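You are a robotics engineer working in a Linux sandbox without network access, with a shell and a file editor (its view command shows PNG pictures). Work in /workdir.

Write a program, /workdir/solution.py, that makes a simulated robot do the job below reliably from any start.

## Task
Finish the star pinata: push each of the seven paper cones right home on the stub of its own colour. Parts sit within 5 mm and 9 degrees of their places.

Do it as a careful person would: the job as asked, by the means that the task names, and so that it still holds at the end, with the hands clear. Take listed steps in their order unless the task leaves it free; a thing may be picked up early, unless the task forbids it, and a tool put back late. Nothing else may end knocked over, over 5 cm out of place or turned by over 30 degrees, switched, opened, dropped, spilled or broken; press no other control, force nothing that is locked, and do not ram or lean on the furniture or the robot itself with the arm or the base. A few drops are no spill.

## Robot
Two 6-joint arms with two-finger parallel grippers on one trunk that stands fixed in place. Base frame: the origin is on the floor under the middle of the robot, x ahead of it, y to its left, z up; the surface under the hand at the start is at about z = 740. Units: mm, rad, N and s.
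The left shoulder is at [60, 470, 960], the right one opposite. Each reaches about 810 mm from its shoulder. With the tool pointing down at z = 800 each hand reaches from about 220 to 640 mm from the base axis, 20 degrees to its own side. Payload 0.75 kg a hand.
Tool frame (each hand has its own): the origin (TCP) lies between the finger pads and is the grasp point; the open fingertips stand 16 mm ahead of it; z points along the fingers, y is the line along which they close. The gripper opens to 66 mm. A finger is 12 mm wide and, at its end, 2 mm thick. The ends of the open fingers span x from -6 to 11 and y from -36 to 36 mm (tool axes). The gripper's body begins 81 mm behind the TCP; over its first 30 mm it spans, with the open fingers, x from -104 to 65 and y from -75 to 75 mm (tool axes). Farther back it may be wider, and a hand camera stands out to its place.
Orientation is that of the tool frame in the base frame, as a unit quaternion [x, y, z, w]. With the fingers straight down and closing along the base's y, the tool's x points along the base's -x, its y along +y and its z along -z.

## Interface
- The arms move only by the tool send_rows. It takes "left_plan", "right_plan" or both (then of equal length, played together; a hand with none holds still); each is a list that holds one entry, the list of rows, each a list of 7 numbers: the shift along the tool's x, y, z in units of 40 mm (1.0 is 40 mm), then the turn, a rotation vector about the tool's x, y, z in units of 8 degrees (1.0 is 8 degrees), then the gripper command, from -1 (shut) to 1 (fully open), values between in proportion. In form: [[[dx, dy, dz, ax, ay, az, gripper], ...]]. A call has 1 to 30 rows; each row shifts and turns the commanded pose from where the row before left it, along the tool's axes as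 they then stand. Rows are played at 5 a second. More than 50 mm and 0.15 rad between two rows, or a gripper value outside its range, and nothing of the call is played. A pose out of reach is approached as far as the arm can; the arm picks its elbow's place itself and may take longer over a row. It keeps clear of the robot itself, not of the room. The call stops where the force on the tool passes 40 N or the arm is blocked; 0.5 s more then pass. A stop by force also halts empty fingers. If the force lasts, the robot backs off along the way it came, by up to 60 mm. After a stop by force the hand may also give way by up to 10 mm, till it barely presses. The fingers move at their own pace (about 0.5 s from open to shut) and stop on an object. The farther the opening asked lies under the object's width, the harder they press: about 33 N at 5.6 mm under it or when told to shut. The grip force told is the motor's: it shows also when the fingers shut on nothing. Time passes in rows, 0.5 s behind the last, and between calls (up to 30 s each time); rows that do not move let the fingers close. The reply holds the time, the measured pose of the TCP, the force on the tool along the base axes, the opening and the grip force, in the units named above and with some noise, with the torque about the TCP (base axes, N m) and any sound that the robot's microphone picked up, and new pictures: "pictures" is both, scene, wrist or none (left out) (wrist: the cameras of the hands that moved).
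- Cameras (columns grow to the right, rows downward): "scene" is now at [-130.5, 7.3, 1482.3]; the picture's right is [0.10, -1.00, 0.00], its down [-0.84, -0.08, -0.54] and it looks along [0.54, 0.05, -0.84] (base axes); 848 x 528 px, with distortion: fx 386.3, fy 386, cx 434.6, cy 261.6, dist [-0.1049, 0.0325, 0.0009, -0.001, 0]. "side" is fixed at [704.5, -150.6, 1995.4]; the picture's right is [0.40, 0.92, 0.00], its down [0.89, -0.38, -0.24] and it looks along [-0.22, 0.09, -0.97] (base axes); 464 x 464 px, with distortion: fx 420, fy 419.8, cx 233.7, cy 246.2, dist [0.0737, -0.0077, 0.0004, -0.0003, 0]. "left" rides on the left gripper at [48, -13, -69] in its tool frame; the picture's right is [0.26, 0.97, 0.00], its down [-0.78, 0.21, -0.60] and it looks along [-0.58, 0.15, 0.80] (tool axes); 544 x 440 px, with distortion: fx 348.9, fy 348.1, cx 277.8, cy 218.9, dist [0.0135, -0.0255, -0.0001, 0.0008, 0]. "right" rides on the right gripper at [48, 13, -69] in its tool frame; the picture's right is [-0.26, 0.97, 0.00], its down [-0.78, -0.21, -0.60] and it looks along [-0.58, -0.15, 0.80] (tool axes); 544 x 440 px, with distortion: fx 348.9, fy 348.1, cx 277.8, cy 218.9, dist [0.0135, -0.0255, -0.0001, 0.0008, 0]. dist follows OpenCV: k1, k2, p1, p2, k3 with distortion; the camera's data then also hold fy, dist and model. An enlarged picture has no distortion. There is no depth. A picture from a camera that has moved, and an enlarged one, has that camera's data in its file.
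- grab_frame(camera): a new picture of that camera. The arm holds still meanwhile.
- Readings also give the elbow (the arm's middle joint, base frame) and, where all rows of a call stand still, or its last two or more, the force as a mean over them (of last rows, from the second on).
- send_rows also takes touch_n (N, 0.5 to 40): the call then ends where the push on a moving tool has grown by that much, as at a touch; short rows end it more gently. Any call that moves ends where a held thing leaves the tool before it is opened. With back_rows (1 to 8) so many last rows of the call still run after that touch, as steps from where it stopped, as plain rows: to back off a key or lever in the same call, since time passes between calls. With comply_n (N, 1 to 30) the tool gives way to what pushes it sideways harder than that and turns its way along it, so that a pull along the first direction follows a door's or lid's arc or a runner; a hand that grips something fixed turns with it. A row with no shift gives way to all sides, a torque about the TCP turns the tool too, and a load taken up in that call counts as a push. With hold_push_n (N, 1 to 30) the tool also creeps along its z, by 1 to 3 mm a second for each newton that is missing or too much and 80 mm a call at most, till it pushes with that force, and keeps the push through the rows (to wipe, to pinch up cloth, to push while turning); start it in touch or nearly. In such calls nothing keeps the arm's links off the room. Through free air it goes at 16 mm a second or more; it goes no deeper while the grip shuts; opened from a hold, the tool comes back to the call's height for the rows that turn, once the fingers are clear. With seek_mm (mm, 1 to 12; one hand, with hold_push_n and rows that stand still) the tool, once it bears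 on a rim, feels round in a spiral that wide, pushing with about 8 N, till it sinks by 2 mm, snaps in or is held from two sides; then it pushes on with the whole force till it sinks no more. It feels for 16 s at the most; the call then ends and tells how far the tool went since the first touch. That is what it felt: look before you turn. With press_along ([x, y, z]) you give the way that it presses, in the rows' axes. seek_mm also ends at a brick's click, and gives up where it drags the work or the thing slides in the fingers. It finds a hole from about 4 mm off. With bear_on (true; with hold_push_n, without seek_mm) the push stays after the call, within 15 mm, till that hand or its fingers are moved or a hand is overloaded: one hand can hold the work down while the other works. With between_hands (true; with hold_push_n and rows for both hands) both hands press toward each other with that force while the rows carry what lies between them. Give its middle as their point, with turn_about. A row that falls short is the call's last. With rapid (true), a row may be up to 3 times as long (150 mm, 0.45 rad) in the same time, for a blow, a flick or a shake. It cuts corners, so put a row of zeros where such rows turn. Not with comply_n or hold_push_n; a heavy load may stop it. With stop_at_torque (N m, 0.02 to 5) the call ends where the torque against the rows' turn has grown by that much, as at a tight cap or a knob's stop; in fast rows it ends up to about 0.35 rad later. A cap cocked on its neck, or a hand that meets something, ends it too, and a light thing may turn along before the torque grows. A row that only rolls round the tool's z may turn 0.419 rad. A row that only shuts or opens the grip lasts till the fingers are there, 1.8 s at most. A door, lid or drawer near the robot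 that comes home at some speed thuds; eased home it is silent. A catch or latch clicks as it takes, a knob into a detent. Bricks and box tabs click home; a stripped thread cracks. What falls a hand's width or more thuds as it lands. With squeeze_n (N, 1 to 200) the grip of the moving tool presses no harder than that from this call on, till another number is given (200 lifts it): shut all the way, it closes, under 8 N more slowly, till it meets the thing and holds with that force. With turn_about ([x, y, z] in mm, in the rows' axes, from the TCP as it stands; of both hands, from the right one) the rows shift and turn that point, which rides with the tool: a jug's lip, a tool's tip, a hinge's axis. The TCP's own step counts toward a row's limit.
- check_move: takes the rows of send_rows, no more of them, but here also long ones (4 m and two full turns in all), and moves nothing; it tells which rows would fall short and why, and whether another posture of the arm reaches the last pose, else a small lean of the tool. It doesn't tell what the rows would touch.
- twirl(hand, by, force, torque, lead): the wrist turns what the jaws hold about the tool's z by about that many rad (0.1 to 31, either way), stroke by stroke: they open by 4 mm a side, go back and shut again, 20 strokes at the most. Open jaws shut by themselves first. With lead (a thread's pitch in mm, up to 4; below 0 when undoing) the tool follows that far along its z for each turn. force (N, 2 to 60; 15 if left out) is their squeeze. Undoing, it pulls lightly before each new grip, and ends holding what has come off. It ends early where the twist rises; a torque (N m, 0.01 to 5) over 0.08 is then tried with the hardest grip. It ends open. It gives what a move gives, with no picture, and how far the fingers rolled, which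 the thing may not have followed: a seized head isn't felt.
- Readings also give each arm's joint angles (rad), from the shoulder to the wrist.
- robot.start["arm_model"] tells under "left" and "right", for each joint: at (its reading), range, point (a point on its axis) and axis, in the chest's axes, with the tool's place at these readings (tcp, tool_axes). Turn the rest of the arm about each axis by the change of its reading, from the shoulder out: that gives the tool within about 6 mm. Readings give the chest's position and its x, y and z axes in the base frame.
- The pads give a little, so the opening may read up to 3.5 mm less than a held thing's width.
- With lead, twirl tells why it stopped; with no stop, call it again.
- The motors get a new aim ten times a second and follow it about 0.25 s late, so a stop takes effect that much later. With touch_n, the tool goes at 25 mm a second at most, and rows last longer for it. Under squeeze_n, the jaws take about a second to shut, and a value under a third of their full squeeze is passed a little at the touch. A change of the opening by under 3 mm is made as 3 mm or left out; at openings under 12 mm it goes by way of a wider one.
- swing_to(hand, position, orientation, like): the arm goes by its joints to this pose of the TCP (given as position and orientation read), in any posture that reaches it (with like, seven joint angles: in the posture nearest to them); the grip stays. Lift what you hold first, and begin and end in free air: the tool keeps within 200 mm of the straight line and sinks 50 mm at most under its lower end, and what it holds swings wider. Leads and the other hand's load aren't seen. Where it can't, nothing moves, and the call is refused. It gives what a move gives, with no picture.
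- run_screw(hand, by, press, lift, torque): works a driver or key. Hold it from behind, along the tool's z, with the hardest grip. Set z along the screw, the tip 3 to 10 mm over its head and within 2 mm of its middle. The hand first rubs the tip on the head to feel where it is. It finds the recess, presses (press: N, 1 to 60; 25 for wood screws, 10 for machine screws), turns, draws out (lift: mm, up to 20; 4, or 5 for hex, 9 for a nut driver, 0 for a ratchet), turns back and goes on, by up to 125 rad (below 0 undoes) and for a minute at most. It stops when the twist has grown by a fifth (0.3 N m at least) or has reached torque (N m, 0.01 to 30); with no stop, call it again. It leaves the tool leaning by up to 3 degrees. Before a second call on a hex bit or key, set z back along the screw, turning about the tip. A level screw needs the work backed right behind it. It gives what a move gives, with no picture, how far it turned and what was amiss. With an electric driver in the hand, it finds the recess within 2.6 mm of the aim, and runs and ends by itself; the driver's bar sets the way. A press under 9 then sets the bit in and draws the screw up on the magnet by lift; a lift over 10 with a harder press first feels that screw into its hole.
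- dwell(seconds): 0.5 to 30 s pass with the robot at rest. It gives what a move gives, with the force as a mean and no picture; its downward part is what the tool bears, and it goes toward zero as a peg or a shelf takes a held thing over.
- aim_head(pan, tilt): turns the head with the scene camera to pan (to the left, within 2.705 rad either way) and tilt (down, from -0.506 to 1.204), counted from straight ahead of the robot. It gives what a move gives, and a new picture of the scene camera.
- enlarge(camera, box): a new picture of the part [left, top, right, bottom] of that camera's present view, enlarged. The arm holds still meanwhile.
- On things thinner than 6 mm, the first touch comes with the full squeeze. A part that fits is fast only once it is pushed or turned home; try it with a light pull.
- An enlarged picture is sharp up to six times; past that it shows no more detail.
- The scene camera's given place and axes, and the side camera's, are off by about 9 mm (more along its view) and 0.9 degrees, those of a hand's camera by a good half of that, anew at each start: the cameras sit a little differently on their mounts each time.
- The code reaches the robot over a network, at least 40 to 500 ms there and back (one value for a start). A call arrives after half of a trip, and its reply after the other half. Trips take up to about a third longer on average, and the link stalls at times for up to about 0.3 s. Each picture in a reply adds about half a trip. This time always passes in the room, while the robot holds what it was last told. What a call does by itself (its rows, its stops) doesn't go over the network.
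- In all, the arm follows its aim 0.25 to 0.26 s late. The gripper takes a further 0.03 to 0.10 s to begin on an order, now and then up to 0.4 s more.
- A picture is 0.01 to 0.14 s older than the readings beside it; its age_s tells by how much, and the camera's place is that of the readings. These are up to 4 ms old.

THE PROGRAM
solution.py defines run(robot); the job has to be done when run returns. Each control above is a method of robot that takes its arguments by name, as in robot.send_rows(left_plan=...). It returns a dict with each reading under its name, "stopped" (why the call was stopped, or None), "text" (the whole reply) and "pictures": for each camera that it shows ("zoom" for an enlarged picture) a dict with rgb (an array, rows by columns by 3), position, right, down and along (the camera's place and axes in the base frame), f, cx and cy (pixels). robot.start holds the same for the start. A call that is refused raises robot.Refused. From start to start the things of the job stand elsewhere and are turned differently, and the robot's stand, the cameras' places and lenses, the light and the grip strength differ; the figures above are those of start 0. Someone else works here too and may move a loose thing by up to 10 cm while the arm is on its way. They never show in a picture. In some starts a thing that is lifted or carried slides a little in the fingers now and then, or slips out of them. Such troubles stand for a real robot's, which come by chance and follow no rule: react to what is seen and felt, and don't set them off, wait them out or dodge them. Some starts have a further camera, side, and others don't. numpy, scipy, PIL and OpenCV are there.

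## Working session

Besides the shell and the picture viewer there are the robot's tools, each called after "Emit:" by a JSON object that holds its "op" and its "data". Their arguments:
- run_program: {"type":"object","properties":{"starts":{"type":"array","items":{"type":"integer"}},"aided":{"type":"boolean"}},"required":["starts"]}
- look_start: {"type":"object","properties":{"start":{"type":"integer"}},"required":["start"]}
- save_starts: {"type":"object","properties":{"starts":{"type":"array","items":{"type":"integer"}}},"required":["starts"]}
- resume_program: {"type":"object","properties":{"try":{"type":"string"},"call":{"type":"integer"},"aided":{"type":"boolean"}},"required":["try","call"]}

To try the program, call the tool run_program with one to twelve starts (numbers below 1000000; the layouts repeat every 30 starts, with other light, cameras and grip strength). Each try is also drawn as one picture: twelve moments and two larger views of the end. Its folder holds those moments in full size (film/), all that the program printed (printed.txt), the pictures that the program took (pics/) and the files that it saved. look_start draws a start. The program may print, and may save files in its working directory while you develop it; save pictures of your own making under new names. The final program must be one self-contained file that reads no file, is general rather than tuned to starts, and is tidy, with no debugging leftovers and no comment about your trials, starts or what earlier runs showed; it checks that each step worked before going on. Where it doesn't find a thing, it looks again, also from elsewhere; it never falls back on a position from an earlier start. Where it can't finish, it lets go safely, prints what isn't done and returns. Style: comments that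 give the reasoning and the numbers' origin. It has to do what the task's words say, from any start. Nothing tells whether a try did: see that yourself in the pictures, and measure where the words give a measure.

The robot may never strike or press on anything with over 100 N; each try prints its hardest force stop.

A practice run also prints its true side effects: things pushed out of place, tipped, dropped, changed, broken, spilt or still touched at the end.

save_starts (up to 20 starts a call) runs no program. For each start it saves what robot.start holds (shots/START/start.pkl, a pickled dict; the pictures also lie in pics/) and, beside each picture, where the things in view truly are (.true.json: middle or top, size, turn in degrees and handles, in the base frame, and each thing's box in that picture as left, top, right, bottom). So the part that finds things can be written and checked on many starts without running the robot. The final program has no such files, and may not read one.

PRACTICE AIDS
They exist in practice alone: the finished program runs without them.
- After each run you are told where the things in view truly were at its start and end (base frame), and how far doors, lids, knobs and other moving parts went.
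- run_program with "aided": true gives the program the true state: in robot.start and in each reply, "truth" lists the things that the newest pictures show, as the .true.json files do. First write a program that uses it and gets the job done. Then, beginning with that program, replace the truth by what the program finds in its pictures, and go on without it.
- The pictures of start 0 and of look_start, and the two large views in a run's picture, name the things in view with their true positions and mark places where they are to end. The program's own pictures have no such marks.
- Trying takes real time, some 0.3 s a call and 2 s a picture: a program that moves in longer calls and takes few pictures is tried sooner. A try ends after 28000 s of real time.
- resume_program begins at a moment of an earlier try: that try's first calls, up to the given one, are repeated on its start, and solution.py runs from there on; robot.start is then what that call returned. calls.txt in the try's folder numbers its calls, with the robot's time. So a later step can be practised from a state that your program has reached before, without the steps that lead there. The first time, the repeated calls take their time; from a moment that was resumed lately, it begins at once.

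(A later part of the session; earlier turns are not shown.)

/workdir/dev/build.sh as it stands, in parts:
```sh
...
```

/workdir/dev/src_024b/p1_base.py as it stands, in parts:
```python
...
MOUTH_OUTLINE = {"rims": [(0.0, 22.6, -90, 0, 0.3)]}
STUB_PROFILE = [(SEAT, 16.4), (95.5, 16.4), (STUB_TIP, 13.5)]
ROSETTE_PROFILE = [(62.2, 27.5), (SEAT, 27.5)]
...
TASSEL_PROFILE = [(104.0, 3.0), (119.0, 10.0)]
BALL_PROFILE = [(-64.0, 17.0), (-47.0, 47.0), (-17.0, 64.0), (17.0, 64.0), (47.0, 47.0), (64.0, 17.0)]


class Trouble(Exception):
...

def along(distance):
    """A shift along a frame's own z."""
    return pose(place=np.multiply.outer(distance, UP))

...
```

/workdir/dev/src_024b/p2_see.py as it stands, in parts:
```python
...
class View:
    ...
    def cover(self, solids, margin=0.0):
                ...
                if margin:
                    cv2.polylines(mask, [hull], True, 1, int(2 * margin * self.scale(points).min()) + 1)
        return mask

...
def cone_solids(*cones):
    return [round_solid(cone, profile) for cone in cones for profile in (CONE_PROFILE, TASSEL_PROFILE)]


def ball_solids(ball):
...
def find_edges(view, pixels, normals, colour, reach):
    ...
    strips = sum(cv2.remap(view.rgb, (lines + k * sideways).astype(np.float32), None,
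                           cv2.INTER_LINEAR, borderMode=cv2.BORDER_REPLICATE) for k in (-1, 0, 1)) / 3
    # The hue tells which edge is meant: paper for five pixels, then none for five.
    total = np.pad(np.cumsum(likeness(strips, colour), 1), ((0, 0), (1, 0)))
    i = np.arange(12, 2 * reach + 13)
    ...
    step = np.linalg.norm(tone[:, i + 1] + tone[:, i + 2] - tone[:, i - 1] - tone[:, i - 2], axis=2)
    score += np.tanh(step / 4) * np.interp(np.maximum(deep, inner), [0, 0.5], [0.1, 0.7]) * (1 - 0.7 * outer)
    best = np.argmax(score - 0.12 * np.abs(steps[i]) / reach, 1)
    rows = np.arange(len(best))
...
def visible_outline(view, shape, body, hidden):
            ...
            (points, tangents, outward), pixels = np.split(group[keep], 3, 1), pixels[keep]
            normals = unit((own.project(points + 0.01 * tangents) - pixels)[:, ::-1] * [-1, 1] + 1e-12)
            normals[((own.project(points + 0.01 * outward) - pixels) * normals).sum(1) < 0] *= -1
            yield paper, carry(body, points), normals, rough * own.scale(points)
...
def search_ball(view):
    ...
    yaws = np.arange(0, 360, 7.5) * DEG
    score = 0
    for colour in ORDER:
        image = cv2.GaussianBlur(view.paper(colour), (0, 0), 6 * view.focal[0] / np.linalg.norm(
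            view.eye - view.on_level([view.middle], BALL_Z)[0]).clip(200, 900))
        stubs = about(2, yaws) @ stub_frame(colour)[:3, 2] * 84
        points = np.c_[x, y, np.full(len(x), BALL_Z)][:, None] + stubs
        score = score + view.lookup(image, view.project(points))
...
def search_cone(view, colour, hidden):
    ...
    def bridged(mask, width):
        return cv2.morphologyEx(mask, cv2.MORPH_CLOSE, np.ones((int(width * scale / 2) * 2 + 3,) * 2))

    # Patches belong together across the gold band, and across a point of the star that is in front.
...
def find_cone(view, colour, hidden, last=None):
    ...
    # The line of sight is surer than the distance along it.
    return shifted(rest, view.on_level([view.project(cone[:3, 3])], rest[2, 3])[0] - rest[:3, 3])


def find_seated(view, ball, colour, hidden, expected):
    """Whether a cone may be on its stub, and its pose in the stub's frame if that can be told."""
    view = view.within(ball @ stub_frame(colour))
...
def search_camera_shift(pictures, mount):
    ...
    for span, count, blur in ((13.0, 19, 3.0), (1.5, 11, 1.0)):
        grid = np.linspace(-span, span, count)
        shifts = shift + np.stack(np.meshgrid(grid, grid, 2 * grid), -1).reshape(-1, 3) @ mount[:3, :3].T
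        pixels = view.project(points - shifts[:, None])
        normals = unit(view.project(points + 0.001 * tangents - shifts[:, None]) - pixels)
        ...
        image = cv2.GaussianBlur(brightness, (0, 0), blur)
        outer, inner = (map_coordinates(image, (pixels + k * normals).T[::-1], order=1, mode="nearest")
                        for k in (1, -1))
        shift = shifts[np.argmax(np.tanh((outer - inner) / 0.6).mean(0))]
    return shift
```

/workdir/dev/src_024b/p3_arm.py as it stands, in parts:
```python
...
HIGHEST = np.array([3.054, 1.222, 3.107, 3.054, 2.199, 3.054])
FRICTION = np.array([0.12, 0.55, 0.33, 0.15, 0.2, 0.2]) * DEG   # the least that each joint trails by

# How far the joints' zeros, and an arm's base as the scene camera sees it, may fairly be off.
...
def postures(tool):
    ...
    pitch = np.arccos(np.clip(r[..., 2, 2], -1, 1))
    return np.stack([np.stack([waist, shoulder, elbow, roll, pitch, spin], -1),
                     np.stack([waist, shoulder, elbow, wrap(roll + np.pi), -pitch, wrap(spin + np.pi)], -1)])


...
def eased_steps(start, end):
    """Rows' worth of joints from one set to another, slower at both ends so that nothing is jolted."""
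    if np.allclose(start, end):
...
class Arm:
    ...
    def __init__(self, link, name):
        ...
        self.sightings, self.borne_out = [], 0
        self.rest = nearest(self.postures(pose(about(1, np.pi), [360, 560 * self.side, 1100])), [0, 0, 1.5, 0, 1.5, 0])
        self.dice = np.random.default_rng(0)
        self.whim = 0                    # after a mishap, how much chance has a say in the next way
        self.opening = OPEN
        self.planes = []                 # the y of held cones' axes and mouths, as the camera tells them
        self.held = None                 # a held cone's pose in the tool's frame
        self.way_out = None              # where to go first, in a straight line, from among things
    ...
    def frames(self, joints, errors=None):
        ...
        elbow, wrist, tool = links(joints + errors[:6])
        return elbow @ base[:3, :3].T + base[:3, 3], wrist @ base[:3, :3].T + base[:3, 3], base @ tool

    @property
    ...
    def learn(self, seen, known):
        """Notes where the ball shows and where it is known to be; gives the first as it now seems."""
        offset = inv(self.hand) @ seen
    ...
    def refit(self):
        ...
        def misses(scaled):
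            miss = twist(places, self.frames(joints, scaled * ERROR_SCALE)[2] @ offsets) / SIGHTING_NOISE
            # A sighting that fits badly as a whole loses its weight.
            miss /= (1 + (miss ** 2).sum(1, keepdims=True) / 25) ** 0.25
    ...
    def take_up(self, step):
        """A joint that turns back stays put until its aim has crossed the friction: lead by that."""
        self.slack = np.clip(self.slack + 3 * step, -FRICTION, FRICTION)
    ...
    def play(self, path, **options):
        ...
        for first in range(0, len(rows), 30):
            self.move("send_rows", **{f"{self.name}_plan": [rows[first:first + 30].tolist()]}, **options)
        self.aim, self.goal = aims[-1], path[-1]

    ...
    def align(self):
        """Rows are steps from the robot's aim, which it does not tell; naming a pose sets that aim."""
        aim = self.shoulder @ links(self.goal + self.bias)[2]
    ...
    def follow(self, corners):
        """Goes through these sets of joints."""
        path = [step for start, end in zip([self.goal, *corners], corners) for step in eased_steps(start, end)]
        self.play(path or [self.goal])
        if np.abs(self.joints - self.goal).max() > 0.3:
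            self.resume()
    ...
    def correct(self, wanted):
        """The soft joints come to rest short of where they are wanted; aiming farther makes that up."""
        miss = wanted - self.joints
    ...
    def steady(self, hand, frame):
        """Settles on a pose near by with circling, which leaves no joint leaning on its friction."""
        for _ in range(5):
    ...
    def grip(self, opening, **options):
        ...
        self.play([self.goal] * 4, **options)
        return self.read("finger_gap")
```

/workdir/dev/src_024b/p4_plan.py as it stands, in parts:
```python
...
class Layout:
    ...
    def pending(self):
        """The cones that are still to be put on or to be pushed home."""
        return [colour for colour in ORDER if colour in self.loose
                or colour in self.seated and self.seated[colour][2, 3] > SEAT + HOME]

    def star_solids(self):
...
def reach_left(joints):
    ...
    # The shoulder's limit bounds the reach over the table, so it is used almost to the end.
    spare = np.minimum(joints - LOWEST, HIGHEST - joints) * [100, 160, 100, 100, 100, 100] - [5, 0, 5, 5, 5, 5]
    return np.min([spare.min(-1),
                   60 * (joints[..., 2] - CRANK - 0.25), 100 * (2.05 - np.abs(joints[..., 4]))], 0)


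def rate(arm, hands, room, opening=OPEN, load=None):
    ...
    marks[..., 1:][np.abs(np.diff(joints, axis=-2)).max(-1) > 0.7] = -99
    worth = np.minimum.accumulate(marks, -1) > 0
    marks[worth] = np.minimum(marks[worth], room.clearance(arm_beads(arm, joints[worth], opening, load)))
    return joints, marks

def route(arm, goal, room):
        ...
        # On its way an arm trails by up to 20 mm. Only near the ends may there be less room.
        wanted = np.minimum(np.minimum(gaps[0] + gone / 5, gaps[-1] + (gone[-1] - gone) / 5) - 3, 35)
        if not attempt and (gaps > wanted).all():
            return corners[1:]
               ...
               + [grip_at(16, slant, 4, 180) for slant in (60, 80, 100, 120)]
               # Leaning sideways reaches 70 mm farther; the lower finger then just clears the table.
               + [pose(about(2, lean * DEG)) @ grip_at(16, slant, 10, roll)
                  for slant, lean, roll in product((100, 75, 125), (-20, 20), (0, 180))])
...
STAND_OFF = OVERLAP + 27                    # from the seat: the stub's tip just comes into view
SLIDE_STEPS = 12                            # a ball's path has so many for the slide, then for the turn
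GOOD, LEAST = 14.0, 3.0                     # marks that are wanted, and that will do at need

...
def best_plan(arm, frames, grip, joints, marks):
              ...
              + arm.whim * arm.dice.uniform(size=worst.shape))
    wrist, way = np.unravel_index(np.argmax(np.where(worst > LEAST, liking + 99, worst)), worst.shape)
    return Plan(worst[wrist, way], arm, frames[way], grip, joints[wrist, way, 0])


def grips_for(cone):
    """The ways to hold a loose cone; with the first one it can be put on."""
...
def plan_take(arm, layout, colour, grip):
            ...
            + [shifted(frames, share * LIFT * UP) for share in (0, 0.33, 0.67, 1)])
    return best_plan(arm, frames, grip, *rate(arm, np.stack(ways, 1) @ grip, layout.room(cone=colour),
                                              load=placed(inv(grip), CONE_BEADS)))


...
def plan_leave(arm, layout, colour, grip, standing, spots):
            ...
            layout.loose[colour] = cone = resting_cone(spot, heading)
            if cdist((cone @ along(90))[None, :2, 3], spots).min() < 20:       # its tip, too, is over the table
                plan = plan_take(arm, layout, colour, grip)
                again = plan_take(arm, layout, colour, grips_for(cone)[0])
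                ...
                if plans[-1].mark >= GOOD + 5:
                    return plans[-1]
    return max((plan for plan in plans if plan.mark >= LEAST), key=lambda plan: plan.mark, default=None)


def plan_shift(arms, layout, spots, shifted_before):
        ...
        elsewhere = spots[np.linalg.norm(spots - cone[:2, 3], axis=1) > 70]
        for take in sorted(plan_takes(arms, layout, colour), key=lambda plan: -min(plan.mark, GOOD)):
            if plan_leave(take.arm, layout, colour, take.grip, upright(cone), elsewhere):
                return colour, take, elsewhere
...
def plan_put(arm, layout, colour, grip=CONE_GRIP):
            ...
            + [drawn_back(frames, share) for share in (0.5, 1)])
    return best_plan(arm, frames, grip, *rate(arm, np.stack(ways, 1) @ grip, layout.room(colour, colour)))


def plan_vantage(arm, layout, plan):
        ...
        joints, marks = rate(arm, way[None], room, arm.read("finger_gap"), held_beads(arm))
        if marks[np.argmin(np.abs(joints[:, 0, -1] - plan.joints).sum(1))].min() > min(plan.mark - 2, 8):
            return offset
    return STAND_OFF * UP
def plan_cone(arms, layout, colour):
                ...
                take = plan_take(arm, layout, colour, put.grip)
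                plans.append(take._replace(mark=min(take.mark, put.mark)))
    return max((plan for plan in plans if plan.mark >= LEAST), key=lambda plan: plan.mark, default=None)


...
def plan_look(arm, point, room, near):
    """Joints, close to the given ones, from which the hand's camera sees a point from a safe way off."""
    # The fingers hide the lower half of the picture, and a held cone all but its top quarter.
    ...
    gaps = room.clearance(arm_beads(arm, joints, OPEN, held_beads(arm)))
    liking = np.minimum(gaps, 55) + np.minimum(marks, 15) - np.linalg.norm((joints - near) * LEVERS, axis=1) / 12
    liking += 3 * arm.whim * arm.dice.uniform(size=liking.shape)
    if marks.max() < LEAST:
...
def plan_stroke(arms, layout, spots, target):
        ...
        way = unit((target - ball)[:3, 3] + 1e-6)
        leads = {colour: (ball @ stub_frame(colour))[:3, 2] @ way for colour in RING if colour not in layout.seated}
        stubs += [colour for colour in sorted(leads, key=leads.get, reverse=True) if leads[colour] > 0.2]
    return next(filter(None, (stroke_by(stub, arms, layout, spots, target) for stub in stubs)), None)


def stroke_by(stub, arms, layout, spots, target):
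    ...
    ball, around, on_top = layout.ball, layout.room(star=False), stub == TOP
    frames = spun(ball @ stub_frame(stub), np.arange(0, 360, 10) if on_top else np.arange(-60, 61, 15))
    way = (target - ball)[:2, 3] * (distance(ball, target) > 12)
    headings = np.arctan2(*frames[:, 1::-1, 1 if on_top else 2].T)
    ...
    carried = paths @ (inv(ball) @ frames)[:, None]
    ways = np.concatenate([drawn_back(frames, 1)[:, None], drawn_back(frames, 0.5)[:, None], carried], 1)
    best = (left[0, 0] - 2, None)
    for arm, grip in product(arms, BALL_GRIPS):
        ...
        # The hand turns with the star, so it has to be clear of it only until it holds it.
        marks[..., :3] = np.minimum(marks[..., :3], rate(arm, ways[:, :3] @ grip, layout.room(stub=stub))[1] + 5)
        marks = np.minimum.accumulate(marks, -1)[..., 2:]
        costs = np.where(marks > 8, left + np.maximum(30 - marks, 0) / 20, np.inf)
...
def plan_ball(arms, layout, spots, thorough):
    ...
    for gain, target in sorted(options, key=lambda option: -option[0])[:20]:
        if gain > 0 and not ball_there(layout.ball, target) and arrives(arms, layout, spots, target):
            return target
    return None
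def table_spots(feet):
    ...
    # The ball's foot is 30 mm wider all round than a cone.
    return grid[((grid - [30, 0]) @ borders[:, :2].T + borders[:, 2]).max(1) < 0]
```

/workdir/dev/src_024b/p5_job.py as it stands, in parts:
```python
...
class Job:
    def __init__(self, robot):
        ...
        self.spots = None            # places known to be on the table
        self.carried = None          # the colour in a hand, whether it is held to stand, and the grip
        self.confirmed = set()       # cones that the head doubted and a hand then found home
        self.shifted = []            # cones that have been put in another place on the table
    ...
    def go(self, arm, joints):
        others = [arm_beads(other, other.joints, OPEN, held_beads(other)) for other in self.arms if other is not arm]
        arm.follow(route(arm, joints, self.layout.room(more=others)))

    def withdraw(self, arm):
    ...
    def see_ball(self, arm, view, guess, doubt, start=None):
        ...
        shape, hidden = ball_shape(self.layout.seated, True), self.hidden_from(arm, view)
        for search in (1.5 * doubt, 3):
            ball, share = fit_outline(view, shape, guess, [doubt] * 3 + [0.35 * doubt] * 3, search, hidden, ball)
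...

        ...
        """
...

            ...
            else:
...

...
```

```bash
cd /workdir && cat > /tmp/tidy1.py <<'EOF'
exec(open('/workdir/dev/ed.py').read())
sub(P1,'''BALL_PROFILE = [(-64.0, 17.0), (-47.0, 47.0), (-17.0, 64.0), (17.0, 64.0), (47.0, 47.0), (64.0, 17.0)]
''','''BALL_PROFILE = [(-64.0, 17.0), (-47.0, 47.0), (-17.0, 64.0),
                (17.0, 64.0), (47.0, 47.0), (64.0, 17.0)]
''')
sub(P1,'''STUB_PROFILE = [(SEAT''','''# Solids, as (place, radius) of their corners.
STUB_PROFILE = [(SEAT''')
# ---- p2
sub(P2,'''                    cv2.polylines(mask, [hull], True, 1, int(2 * margin * self.scale(points).min()) + 1)
''','''                    width = int(2 * margin * self.scale(points).min()) + 1
                    cv2.polylines(mask, [hull], True, 1, width)
''')
sub(P2,'''    return [round_solid(cone, profile) for cone in cones for profile in (CONE_PROFILE, TASSEL_PROFILE)]
''','''    return [round_solid(cone, profile)
            for cone in cones for profile in (CONE_PROFILE, TASSEL_PROFILE)]
''')
sub(P2,'''                           cv2.INTER_LINEAR, borderMode=cv2.BORDER_REPLICATE) for k in (-1, 0, 1)) / 3
''','''                           cv2.INTER_LINEAR, borderMode=cv2.BORDER_REPLICATE)
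                 for k in (-1, 0, 1)) / 3
''')
sub(P2,'''    score += np.tanh(step / 4) * np.interp(np.maximum(deep, inner), [0, 0.5], [0.1, 0.7]) * (1 - 0.7 * outer)
''','''    near_paper = np.interp(np.maximum(deep, inner), [0, 0.5], [0.1, 0.7])
    score += np.tanh(step / 4) * near_paper * (1 - 0.7 * outer)
''')
sub(P2,'''            normals = unit((own.project(points + 0.01 * tangents) - pixels)[:, ::-1] * [-1, 1] + 1e-12)
''','''            ahead = own.project(points + 0.01 * tangents) - pixels
            normals = unit(ahead[:, ::-1] * [-1, 1] + 1e-12)
''')
sub(P2,'''        return cv2.morphologyEx(mask, cv2.MORPH_CLOSE, np.ones((int(width * scale / 2) * 2 + 3,) * 2))
''','''        side = int(width * scale / 2) * 2 + 3
        return cv2.morphologyEx(mask, cv2.MORPH_CLOSE, np.ones((side, side)))
''')
sub(P2,'''        grid = np.linspace(-span, span, count)
        shifts = shift + np.stack(np.meshgrid(grid, grid, 2 * grid), -1).reshape(-1, 3) @ mount[:3, :3].T
''','''        steps = np.linspace(-span, span, count)
        grid = np.stack(np.meshgrid(steps, steps, 2 * steps), -1).reshape(-1, 3)
        shifts = shift + grid @ mount[:3, :3].T
''')
sub(P2,'''        outer, inner = (map_coordinates(image, (pixels + k * normals).T[::-1], order=1, mode="nearest")
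                        for k in (1, -1))
''','''        outer, inner = (map_coordinates(image, samples.T[::-1], order=1, mode="nearest")
                        for samples in (pixels + normals, pixels - normals))
''')
sub(P2,'''    return shift



''','''    return shift


''')
sub(P2,'''    score = 0
    for colour in ORDER:
        image = cv2.GaussianBlur(view.paper(colour), (0, 0), 6 * view.focal[0] / np.linalg.norm(
            view.eye - view.on_level([view.middle], BALL_Z)[0]).clip(200, 900))
        stubs = about(2, yaws) @ stub_frame(colour)[:3, 2] * 84
''','''    # The pictures are blurred by 6 mm, about what the grid may miss a stub's middle by.
    span = np.linalg.norm(view.eye - view.on_level([view.middle], BALL_Z)[0]).clip(200, 900)
    score = 0
    for colour in ORDER:
        image = cv2.GaussianBlur(view.paper(colour), (0, 0), 6 * view.focal[0] / span)
        stubs = about(2, yaws) @ stub_frame(colour)[:3, 2] * 84
''')
# ---- p3
sub(P3,'''FRICTION = np.array([0.12, 0.55, 0.33, 0.15, 0.2, 0.2]) * DEG   # the least that each joint trails by
''','''# The least by which each joint's reading trails its aim.
FRICTION = np.array([0.12, 0.55, 0.33, 0.15, 0.2, 0.2]) * DEG
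''')
sub(P3,'''    return np.stack([np.stack([waist, shoulder, elbow, roll, pitch, spin], -1),
                     np.stack([waist, shoulder, elbow, wrap(roll + np.pi), -pitch, wrap(spin + np.pi)], -1)])
''','''    wrists = [(roll, pitch, spin), (wrap(roll + np.pi), -pitch, wrap(spin + np.pi))]
    return np.stack([np.stack([waist, shoulder, elbow, *wrist], -1) for wrist in wrists])
''')
sub(P3,'''"""Rows' worth of joints from one set to another, slower at both ends so that nothing is jolted."""''',
 '''"""Joints for each row from one set to another, slower at the ends so that nothing is jolted."""''')
sub(P3,'''        self.rest = nearest(self.postures(pose(about(1, np.pi), [360, 560 * self.side, 1100])), [0, 0, 1.5, 0, 1.5, 0])
''','''        parked = pose(about(1, np.pi), [360, 560 * self.side, 1100])
        self.rest = nearest(self.postures(parked), [0, 0, 1.5, 0, 1.5, 0])
''')
sub(P3,'''        self.planes = []                 # the y of held cones' axes and mouths, as the camera tells them
''','''        self.planes = []                 # the y of held cones' axes and mouths, as they were seen
''')
sub(P3,'''        return elbow @ base[:3, :3].T + base[:3, 3], wrist @ base[:3, :3].T + base[:3, 3], base @ tool
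''','''        elbow, wrist = (point @ base[:3, :3].T + base[:3, 3] for point in (elbow, wrist))
        return elbow, wrist, base @ tool
''')
sub(P3,'''"""Notes where the ball shows and where it is known to be; gives the first as it now seems."""''',
 '''"""Notes where the ball shows and where it is known to be; gives where it shows by now."""''')
sub(P3,'''            miss = twist(places, self.frames(joints, scaled * ERROR_SCALE)[2] @ offsets) / SIGHTING_NOISE
''','''            hands = self.frames(joints, scaled * ERROR_SCALE)[2]
            miss = twist(places, hands @ offsets) / SIGHTING_NOISE
''')
sub(P3,'''"""A joint that turns back stays put until its aim has crossed the friction: lead by that."""''',
 '''"""A joint that turns back stays put till its aim has crossed the friction: lead by that."""''')
sub(P3,'''            self.move("send_rows", **{f"{self.name}_plan": [rows[first:first + 30].tolist()]}, **options)
''','''            plan = {f"{self.name}_plan": [rows[first:first + 30].tolist()]}
            self.move("send_rows", **plan, **options)
''')
sub(P3,'''"""Rows are steps from the robot's aim, which it does not tell; naming a pose sets that aim."""''',
 '''"""Rows are steps from the robot's aim, which it does not tell; naming a pose sets it."""''')
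sub(P3,'''        path = [step for start, end in zip([self.goal, *corners], corners) for step in eased_steps(start, end)]
''','''        path = [step for start, end in zip([self.goal, *corners], corners)
                for step in eased_steps(start, end)]
''')
sub(P3,'''"""The soft joints come to rest short of where they are wanted; aiming farther makes that up."""''',
 '''"""The soft joints stop short of where they are wanted; aiming farther makes that up."""''')
sub(P3,'''"""Settles on a pose near by with circling, which leaves no joint leaning on its friction."""''',
 '''"""Settles on a pose near by with circling, so that no joint leans on its friction."""''')
sub(P3,'''        return self.read("finger_gap")

''','''        return self.read("finger_gap")


''')
# ---- p4
sub(P4,'''    spare = np.minimum(joints - LOWEST, HIGHEST - joints) * [100, 160, 100, 100, 100, 100] - [5, 0, 5, 5, 5, 5]
    return np.min([spare.min(-1),
                   60 * (joints[..., 2] - CRANK - 0.25), 100 * (2.05 - np.abs(joints[..., 4]))], 0)
''','''    spare = np.minimum(joints - LOWEST, HIGHEST - joints)
    spare = spare * [100, 160, 100, 100, 100, 100] - [5, 0, 5, 5, 5, 5]
    return np.min([spare.min(-1),
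                   60 * (joints[..., 2] - CRANK - 0.25), 100 * (2.05 - np.abs(joints[..., 4]))], 0)
''')
sub(P4,'''    worth = np.minimum.accumulate(marks, -1) > 0
    marks[worth] = np.minimum(marks[worth], room.clearance(arm_beads(arm, joints[worth], opening, load)))
''','''    reached = np.minimum.accumulate(marks, -1) > 0
    gaps = room.clearance(arm_beads(arm, joints[reached], opening, load))
    marks[reached] = np.minimum(marks[reached], gaps)
''')
sub(P4,'''        wanted = np.minimum(np.minimum(gaps[0] + gone / 5, gaps[-1] + (gone[-1] - gone) / 5) - 3, 35)
''','''        near_ends = np.minimum(gaps[0] + gone / 5, gaps[-1] + (gone[-1] - gone) / 5)
        wanted = np.minimum(near_ends - 3, 35)
''')
sub(P4,'''               # Leaning sideways reaches 70 mm farther; the lower finger then just clears the table.
''','''               # Leaning sideways reaches 70 mm farther; the lower finger just clears the table.
''')
sub(P4,'''SLIDE_STEPS = 12                            # a ball's path has so many for the slide, then for the turn
''','''SLIDE_STEPS = 12                            # of a ball's path; as many follow for the turn
''')
sub(P4,'''    wrist, way = np.unravel_index(np.argmax(np.where(worst > LEAST, liking + 99, worst)), worst.shape)
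''','''    liking = np.where(worst > LEAST, liking + 99, worst)
    wrist, way = np.unravel_index(np.argmax(liking), liking.shape)
''')
sub(P4,'''    return best_plan(arm, frames, grip, *rate(arm, np.stack(ways, 1) @ grip, layout.room(cone=colour),
                                              load=placed(inv(grip), CONE_BEADS)))
''','''    joints, marks = rate(arm, np.stack(ways, 1) @ grip, layout.room(cone=colour),
                         load=placed(inv(grip), CONE_BEADS))
    return best_plan(arm, frames, grip, joints, marks)
''')
sub(P4,'''            if cdist((cone @ along(90))[None, :2, 3], spots).min() < 20:       # its tip, too, is over the table
''','''            tip = (cone @ along(90))[:2, 3]
            if cdist([tip], spots).min() < 20:
''')
sub(P4,'''                    return plans[-1]
    return max((plan for plan in plans if plan.mark >= LEAST), key=lambda plan: plan.mark, default=None)
''','''                    return plans[-1]
    return roomiest(plans)
''')
sub(P4,'''min(take.mark, put.mark)))
    return max((plan for plan in plans if plan.mark >= LEAST), key=lambda plan: plan.mark, default=None)
''','''min(take.mark, put.mark)))
    return roomiest(plans)
''')
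sub(P4,'''def grips_for(cone):''','''def roomiest(plans):
    """The plan with the best mark, or None if none will do."""
    plans = [plan for plan in plans if plan.mark >= LEAST]
    return max(plans, key=lambda plan: plan.mark, default=None)


def grips_for(cone):''')
sub(P4,'''        for take in sorted(plan_takes(arms, layout, colour), key=lambda plan: -min(plan.mark, GOOD)):
''','''        takes = plan_takes(arms, layout, colour)
        for take in sorted(takes, key=lambda plan: -min(plan.mark, GOOD)):
''')
sub(P4,'''    return best_plan(arm, frames, grip, *rate(arm, np.stack(ways, 1) @ grip, layout.room(colour, colour)))
''','''    joints, marks = rate(arm, np.stack(ways, 1) @ grip, layout.room(cone=colour, stub=colour))
    return best_plan(arm, frames, grip, joints, marks)
''')
sub(P4,'''        if marks[np.argmin(np.abs(joints[:, 0, -1] - plan.joints).sum(1))].min() > min(plan.mark - 2, 8):
''','''        wrist = np.argmin(np.abs(joints[:, 0, -1] - plan.joints).sum(1))
        if marks[wrist].min() > min(plan.mark - 2, 8):
''')
sub(P4,'''"""Joints, close to the given ones, from which the hand's camera sees a point from a safe way off."""''',
 '''"""Joints, near the given ones, with which the hand's camera sees a point from well clear."""''')
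sub(P4,'''    liking = np.minimum(gaps, 55) + np.minimum(marks, 15) - np.linalg.norm((joints - near) * LEVERS, axis=1) / 12
''','''    detours = np.linalg.norm((joints - near) * LEVERS, axis=1)
    liking = np.minimum(gaps, 55) + np.minimum(marks, 15) - detours / 12
''')
sub(P4,'''        leads = {colour: (ball @ stub_frame(colour))[:3, 2] @ way for colour in RING if colour not in layout.seated}
        stubs += [colour for colour in sorted(leads, key=leads.get, reverse=True) if leads[colour] > 0.2]
    return next(filter(None, (stroke_by(stub, arms, layout, spots, target) for stub in stubs)), None)
''','''        leads = {colour: (ball @ stub_frame(colour))[:3, 2] @ way for colour in RING}
        stubs += [colour for colour in sorted(leads, key=leads.get, reverse=True)
                  if leads[colour] > 0.2 and colour not in layout.seated]
    strokes = (stroke_by(stub, arms, layout, spots, target) for stub in stubs)
    return next(filter(None, strokes), None)
''')
sub(P4,'''    frames = spun(ball @ stub_frame(stub), np.arange(0, 360, 10) if on_top else np.arange(-60, 61, 15))
''','''    spins = np.arange(0, 360, 10) if on_top else np.arange(-60, 61, 15)
    frames = spun(ball @ stub_frame(stub), spins)
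''')
sub(P4,'''    ways = np.concatenate([drawn_back(frames, 1)[:, None], drawn_back(frames, 0.5)[:, None], carried], 1)
''','''    coming = np.stack([drawn_back(frames, share) for share in (1, 0.5)], 1)
    ways = np.concatenate([coming, carried], 1)
''')
sub(P4,'''        marks[..., :3] = np.minimum(marks[..., :3], rate(arm, ways[:, :3] @ grip, layout.room(stub=stub))[1] + 5)
''','''        past_star = rate(arm, ways[:, :3] @ grip, layout.room(stub=stub))[1]
        marks[..., :3] = np.minimum(marks[..., :3], past_star + 5)
''')
sub(P4,'''        if gain > 0 and not ball_there(layout.ball, target) and arrives(arms, layout, spots, target):
''','''        if (gain > 0 and not ball_there(layout.ball, target)
                and arrives(arms, layout, spots, target)):
''')
sub(P4,'''.max(1) < 0]

''','''.max(1) < 0]


''')
# ---- p5
sub(P5,'''        self.carried = None          # the colour in a hand, whether it is held to stand, and the grip
''','''        self.carried = None          # the cone that is in a hand
''')
sub(P5,'''        others = [arm_beads(other, other.joints, OPEN, held_beads(other)) for other in self.arms if other is not arm]
''','''        others = [arm_beads(other, other.joints, OPEN, held_beads(other))
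                  for other in self.arms if other is not arm]
''')
sub(P5,'''        for search in (1.5 * doubt, 3):
            ball, share = fit_outline(view, shape, guess, [doubt] * 3 + [0.35 * doubt] * 3, search, hidden, ball)
''','''        doubts = [doubt] * 3 + [0.35 * doubt] * 3
        for search in (1.5 * doubt, 3):
            ball, share = fit_outline(view, shape, guess, doubts, search, hidden, ball)
''')
sub(P5,'''        cone, share = fit_outline(view, cone_shape(colour, colour in self.layout.seated, screen), guess,
                                  [doubt] * 3 + [0.3 * doubt] * 3, 1.5 * doubt, self.hidden_from(arm, view))
''','''        shape = cone_shape(colour, colour in self.layout.seated, screen)
        cone, share = fit_outline(view, shape, guess, [doubt] * 3 + [0.3 * doubt] * 3, 1.5 * doubt,
                                  self.hidden_from(arm, view))
''')
sub(P5,'''        Unless it is forced, it only slides and pivots in the plane between them. The first few looks
        tell just where that plane lies for this camera; then one clear side of a cone is enough.
''','''        Unless it is forced, it only slides and pivots in the plane between them. The first looks
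        tell just where that plane lies for this camera; then one clear side of a cone is enough.
''')
sub(P5,'''            cone, share = max((fit_outline(own, shape, pose(), doubt, search, sheen=True)
                               for search in (4, 8, 16)), key=lambda option: option[1])
''','''            cone, share = best_fit(fit_outline(own, shape, pose(), doubt, search, sheen=True)
                                   for search in (4, 8, 16))
''')
sub(P5,'''            cone, share = fit(with_y_toward(pose(unit(guess[:3, :3].T).T, guess[:3, 3]), [0, 1, 0]), 0.2)
''','''            guess[:3, 2] = unit(guess[:3, 2])
            cone, share = fit(with_y_toward(guess, [0, 1, 0]), 0.2)
''')
sub(P5,'''"""The hands look over the table for cones, from place to place. Tells whether one was found."""''',
 '''"""The hands look all over the table for cones. Tells whether one was found."""''')
sub(P5,'''            closer = self.see_cone(arm, view, colour, seen, doubt) if colour else self.see_ball(arm, view, seen, doubt)
''','''            closer = (self.see_cone(arm, view, colour, seen, doubt) if colour else
                      self.see_ball(arm, view, seen, doubt))
''')
sub(P5,'''        # However it sits in the fingers, the cone comes down until its lowest point is on the table.
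''','''        # However it sits in the fingers, the cone comes down till its lowest point is on the table.
''')
sub(P5,'''"""Brings the carried cone before its stub and slides it on. The plan's frame is the seat's."""''',
 '''"""Brings the carried cone before its stub, looking three times, and slides it on."""''')
sub(P5,'''                # A cone that rubs on the stub pivots in the fingers, toward the side the hand is off.
''','''                # A cone that rubs on the stub pivots in the fingers, to the side the hand is off.
''')
sub(P5,'''            reached = int(np.argmin(np.linalg.norm(twist(hands, arm.hand) * [1, 1, 1, 100, 100, 100], axis=1)))
            self.layout.ball = path[reached]
''','''            misses = np.linalg.norm(twist(hands, arm.hand) * [1, 1, 1, 100, 100, 100], axis=1)
            self.layout.ball = path[np.argmin(misses)]
''')
sub(P5,'''            slid = twist(inv(grip), arm.held)
            plan = plan_put(arm, self.layout, colour, inv(arm.held))
            if plan.mark > 0 and np.linalg.norm(slid[:3]) < 10 and np.linalg.norm(slid[3:]) < 15 * DEG:
''','''            slid, pivoted = np.linalg.norm(twist(inv(grip), arm.held).reshape(2, 3), axis=1)
            plan = plan_put(arm, self.layout, colour, inv(arm.held))
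            if plan.mark > 0 and slid < 10 and pivoted < 15 * DEG:
''')
sub(P5,'''        present = [*self.layout.loose, *self.layout.seated, *(self.carried[:1] if self.carried else ())]
        return [colour for colour in ORDER if colour not in present]
''','''        return [colour for colour in ORDER
                if colour not in self.layout.loose and colour not in self.layout.seated]
''')
sub(P5,'''        if TOP not in layout.seated and (plan is None or not self.ball_placed and (plan.mark < GOOD or not layout.seated)):
            if self.aim_ball(False):
                return True
''','''        # The ball is placed before the first cone, and again only for one that has little room.
        due = plan is None or not self.ball_placed and (plan.mark < GOOD or not layout.seated)
        if due and TOP not in layout.seated and self.aim_ball(False):
            return True
''')
sub(P5,'''            near = self.strokes and distance(layout.ball, target) < 40 and abs(turn_to(layout.ball, target)) < 15 * DEG
''','''            # A ball that has come near its target is left there if that serves about as well.
            near = (self.strokes and distance(layout.ball, target) < 40
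                    and abs(turn_to(layout.ball, target)) < 15 * DEG)
''')
EOF
python3 /tmp/tidy1.py && awk 'length>100 {print FILENAME":"FNR": "$0}' src/*.py; tail -c 100 src/p1_base.py | cat -A | tail -3; dev/build.sh; grep -n "missing()" src/*.py dev/hook.py
```

```text
src/p5_job.py:593:         """Gets the hands clear and puts down a cone that is still carried. Tells whether one was."""
    return pose(about(2, RING.index(colour) * 60 * DEG) @ about(1, 90 * DEG - STUB_RISE))$
$
$
src/p5_job.py:505:        self.search(self.missing())
dev/hook.py:68:      'seated',' '.join(f"{c[:2]}{p[:3,3]-[0,0,SEAT]}{p[:2,2]/DEG}" for c,p in L.seated.items()),'missing',self.missing(),'leaf',None if L.leaflet is None else L.leaflet[0][:2,3].round())
```

```bash
cd /workdir && python3 - <<'EOF'
exec(open('/workdir/dev/ed.py').read())
sub(P5,'"""Gets the hands clear and puts down a cone that is still carried. Tells whether one was."""','"""Gets the hands clear and puts down a carried cone. Tells whether there was one."""')
EOF
cat > dev/final.sh <<'EOF'
#!/bin/bash
# the clean program: src without the dev log lines
cd /workdir; cat src/p*.py | grep -vE '^\s+log\(' > solution.py; python3 -c "import ast;ast.parse(open('solution.py').read())"; grep -nE '\blog\(' solution.py
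EOF
chmod +x dev/final.sh; dev/final.sh; python3 - <<'EOF'
import ast,collections,builtins
src=open('/workdir/solution.py').read();t=ast.parse(src)
loads=collections.Counter();defs=set();attrs_store=set()
for n in ast.walk(t):
    if isinstance(n,ast.Name) and isinstance(n.ctx,ast.Load):loads[n.id]+=1
    if isinstance(n,ast.Attribute):
        if isinstance(n.ctx,ast.Load):loads[n.attr]+=1
        else:attrs_store.add(n.attr)
    if isinstance(n,(ast.FunctionDef,ast.ClassDef)):defs.add(n.name)
    if isinstance(n,ast.Name) and isinstance(n.ctx,ast.Store):defs.add(n.id)
    if isinstance(n,ast.alias):defs.add(n.asname or n.name)
    if isinstance(n,ast.arg):defs.add(n.arg)
print('unused',[d for d in defs|attrs_store if not loads[d]])
print('undefined',[n.id for n in ast.walk(t) if isinstance(n,ast.Name) and isinstance(n.ctx,ast.Load) and n.id not in defs and not hasattr(builtins,n.id)])
# per function unused locals/args
for f in ast.walk(t):
    if isinstance(f,ast.FunctionDef):
        st={n.id for n in ast.walk(f) if isinstance(n,ast.Name) and isinstance(n.ctx,ast.Store)}|{a.arg for a in f.args.args}
        ld={n.id for n in ast.walk(f) if isinstance(n,ast.Name) and isinstance(n.ctx,ast.Load)}
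        u=st-ld-{'_','self'}
        if u:print(f.name,u)
# locals shadowing module-level functions
top={n.name for n in t.body if isinstance(n,(ast.FunctionDef,ast.ClassDef))}
for f in ast.walk(t):
    if isinstance(f,ast.FunctionDef):
        st={n.id for n in ast.walk(f) if isinstance(n,ast.Name) and isinstance(n.ctx,ast.Store)}|{a.arg for a in f.args.args}
        if st&top:print('shadow',f.name,st&top)
EOF
wc solution.py; (time python3 dev/t_job.py plain $(seq 0 29)) 2>&1 | cut -c1-200
```

```text
525:    for label in [k for k in np.argsort(np.abs(np.log(size / 2500))) if k and likely[k]][:4]:
622:    brightness = np.mean([np.log(p["rgb"].max(2) + 10.0) for p in pictures], 0)
unused ['_', '__init__', 'run']
undefined ['refusal', 'trouble']
shadow along {'distance'}
 2071 12861 99884 solution.py
0  |l[410. -60.]87 |r[410. -60.]-30 yeL17 grR23 orR25 piR25 puL24 |l[410. -60.]15 blL19 reL28 6s
1  |r[370.  -0.]51 |l[370.  -0.]-30 yeL25 grR23 orR25 piR25 puL23 blL19 reL27 5s
2  |l[370.   0.]-30 yeL25 grR23 orR25 piR25 puL23 blL12 reL27 6s
3  |l[407.  12.]-30 yeL25 orR25 grR19 piR25 puL23 blL19 reL28 8s
4  |r[448. -98.]-60 yeL27 grR25 piR25 orR25 puL25 |r[448. -98.]-0 blL19 reL25 7s
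5  |r[ 390. -100.]-45 yeL25 grR23 orR25 piR25 puL25 |r[ 390. -100.]30 blL9 reL24 8s
6  |r[410.   0.]-30 yeL29 grR23 piR25 orR22 puL23 blL19 reL28 5s
7  |l[389.  -3.]-30 yeL29 grR23 orR25 piR25 puL23 blL19 reL26 7s
8  |l[390. -60.]-30 yeL25 grR23 orR19 piR25 puL23 blL16 reL26 6s
9  |r[ 419. -162.]-60 yeL24 grR25 orR21 piR25 puL23 |r[ 410. -100.]-15 blL19 reL24 9s
10  |r[410. -80.]-132 |r[410. -80.]-30 yeL25 grR23 orR25 piR25 puL25 |r[410. -80.]30 blL19 reL28 8s
11  |r[ 450. -100.]-142 |r[ 450. -100.]-60 yeL28 grR25 orR24 piR25 puL24 |r[ 450. -100.]-15 blL6 reL24 6s
12  |r[310.  20.]-15 yeL24 grR23 orR25 piR23 puL25 blL19 reL26 6s
13  |r[410. -40.]-30 yeL25 grR23 orR25 piR25 puL23 blL17 reL26 6s
14  |r[ 390. -100.]-45 yeL25 grR25 orR25 piR25 puL25 |r[445. -85.]-150 |l[445. 120.]-150 |l[390. 120.]-150 blR19 reR27 9s
15  |r[430. -40.]-60 |l[430. -40.]-30 yeL16 grR23 orR22 piR25 puL23 |l[430. -40.]45 blL19 reL27 7s
16  |r[410. -80.]-30 yeL25 grR23 orR25 piR25 puL22 |l[410. -80.]15 blL19 reL17 7s
17  |r[592. -38.]-54 |r[592. -38.]-135 yeL29 grR22 orR25 blR25 |r[592. -38.]173 |r[592. -38.]120 piR25 |l[ 450. -120.]120 puL6>[490. 340.] |l[510. -20.]60 puL19 reL24 16s
18  |r[430.   0.]-71 |l[430.   0.]-30 yeL18 grR19 orR17 piR25 puL23 blL17 reL15 5s
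19  |r[ 489. -104.]-34 yeL21 grR23 orR17 piR23 puL25 |l[550.  40.]-48 |l[550.  40.]-120 blR17 reL31 7s
20  |r[414. -16.]-97 |l[414. -16.]-30 yeL25 grR23 orR24 piR25 puL20 blL17 |r[470. -80.]-30 reL26 7s
21  |l[328. -30.]-15 yeL18 orR22 piR24 grR19 puL25 blL19 reL27 8s
22  |r[ 490. -120.]-60 yeL25 grR25 orR25 piR25 puL17 |r[450. -80.]-0 blL19 reL26 6s
23  |r[409. -74.]-130 |r[409. -74.]-30 yeL25 grR22 orR15 piR25 puL25 |l[409. -74.]15 blL19 reL28 6s
24  |r[417. -20.]-17 |l[417. -20.]-30 yeL25 grR23 orR22 piR24 puL16 blL17 reL24 5s
25  |r[450.   0.]-21 |l[450.   0.]-30 yeL25 grR23 piR25 puL23 |l[450.   0.]-150 |l[450.   0.]150 orR25 blL19 reL24 6s
26  |r[370. -80.]-161 |r[370. -80.]-60 yeL25 grR25 orR20 piR25 puL25 |l[490. -60.]-10 |r[490. -60.]90 blR15 reL29 8s
27  |r[410. -80.]-30 yeL25 grR14 orR24 piR25 puL25 |l[410. -80.]-0 blL19 reL27 8s
28  |r[330. -40.]-45 yeL24 grR22 orR25 piR25 puL23 blL17 reL18 6s
29  |r[410. -80.]-30 yeL25 grR23 orR25 piR25 puL25 |r[410. -80.]30 blL19 reL26 7s

real	1m48.047s
user	3m30.864s
sys	0m0.424s
```

```bash
cd /workdir && python3 - <<'EOF'
exec(open('/workdir/dev/ed.py').read())
sub(P1,'''def along(distance):
    """A shift along a frame's own z."""
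    return pose(place=np.multiply.outer(distance, UP))''','''def along(length):
    """A shift along a frame's own z."""
    return pose(place=np.multiply.outer(length, UP))''')
EOF
sed -i 's/^MAXT=7/MAXT=12/' dev/hook.py; dev/build.sh dev/hook.py
```

```text
(no output)
```

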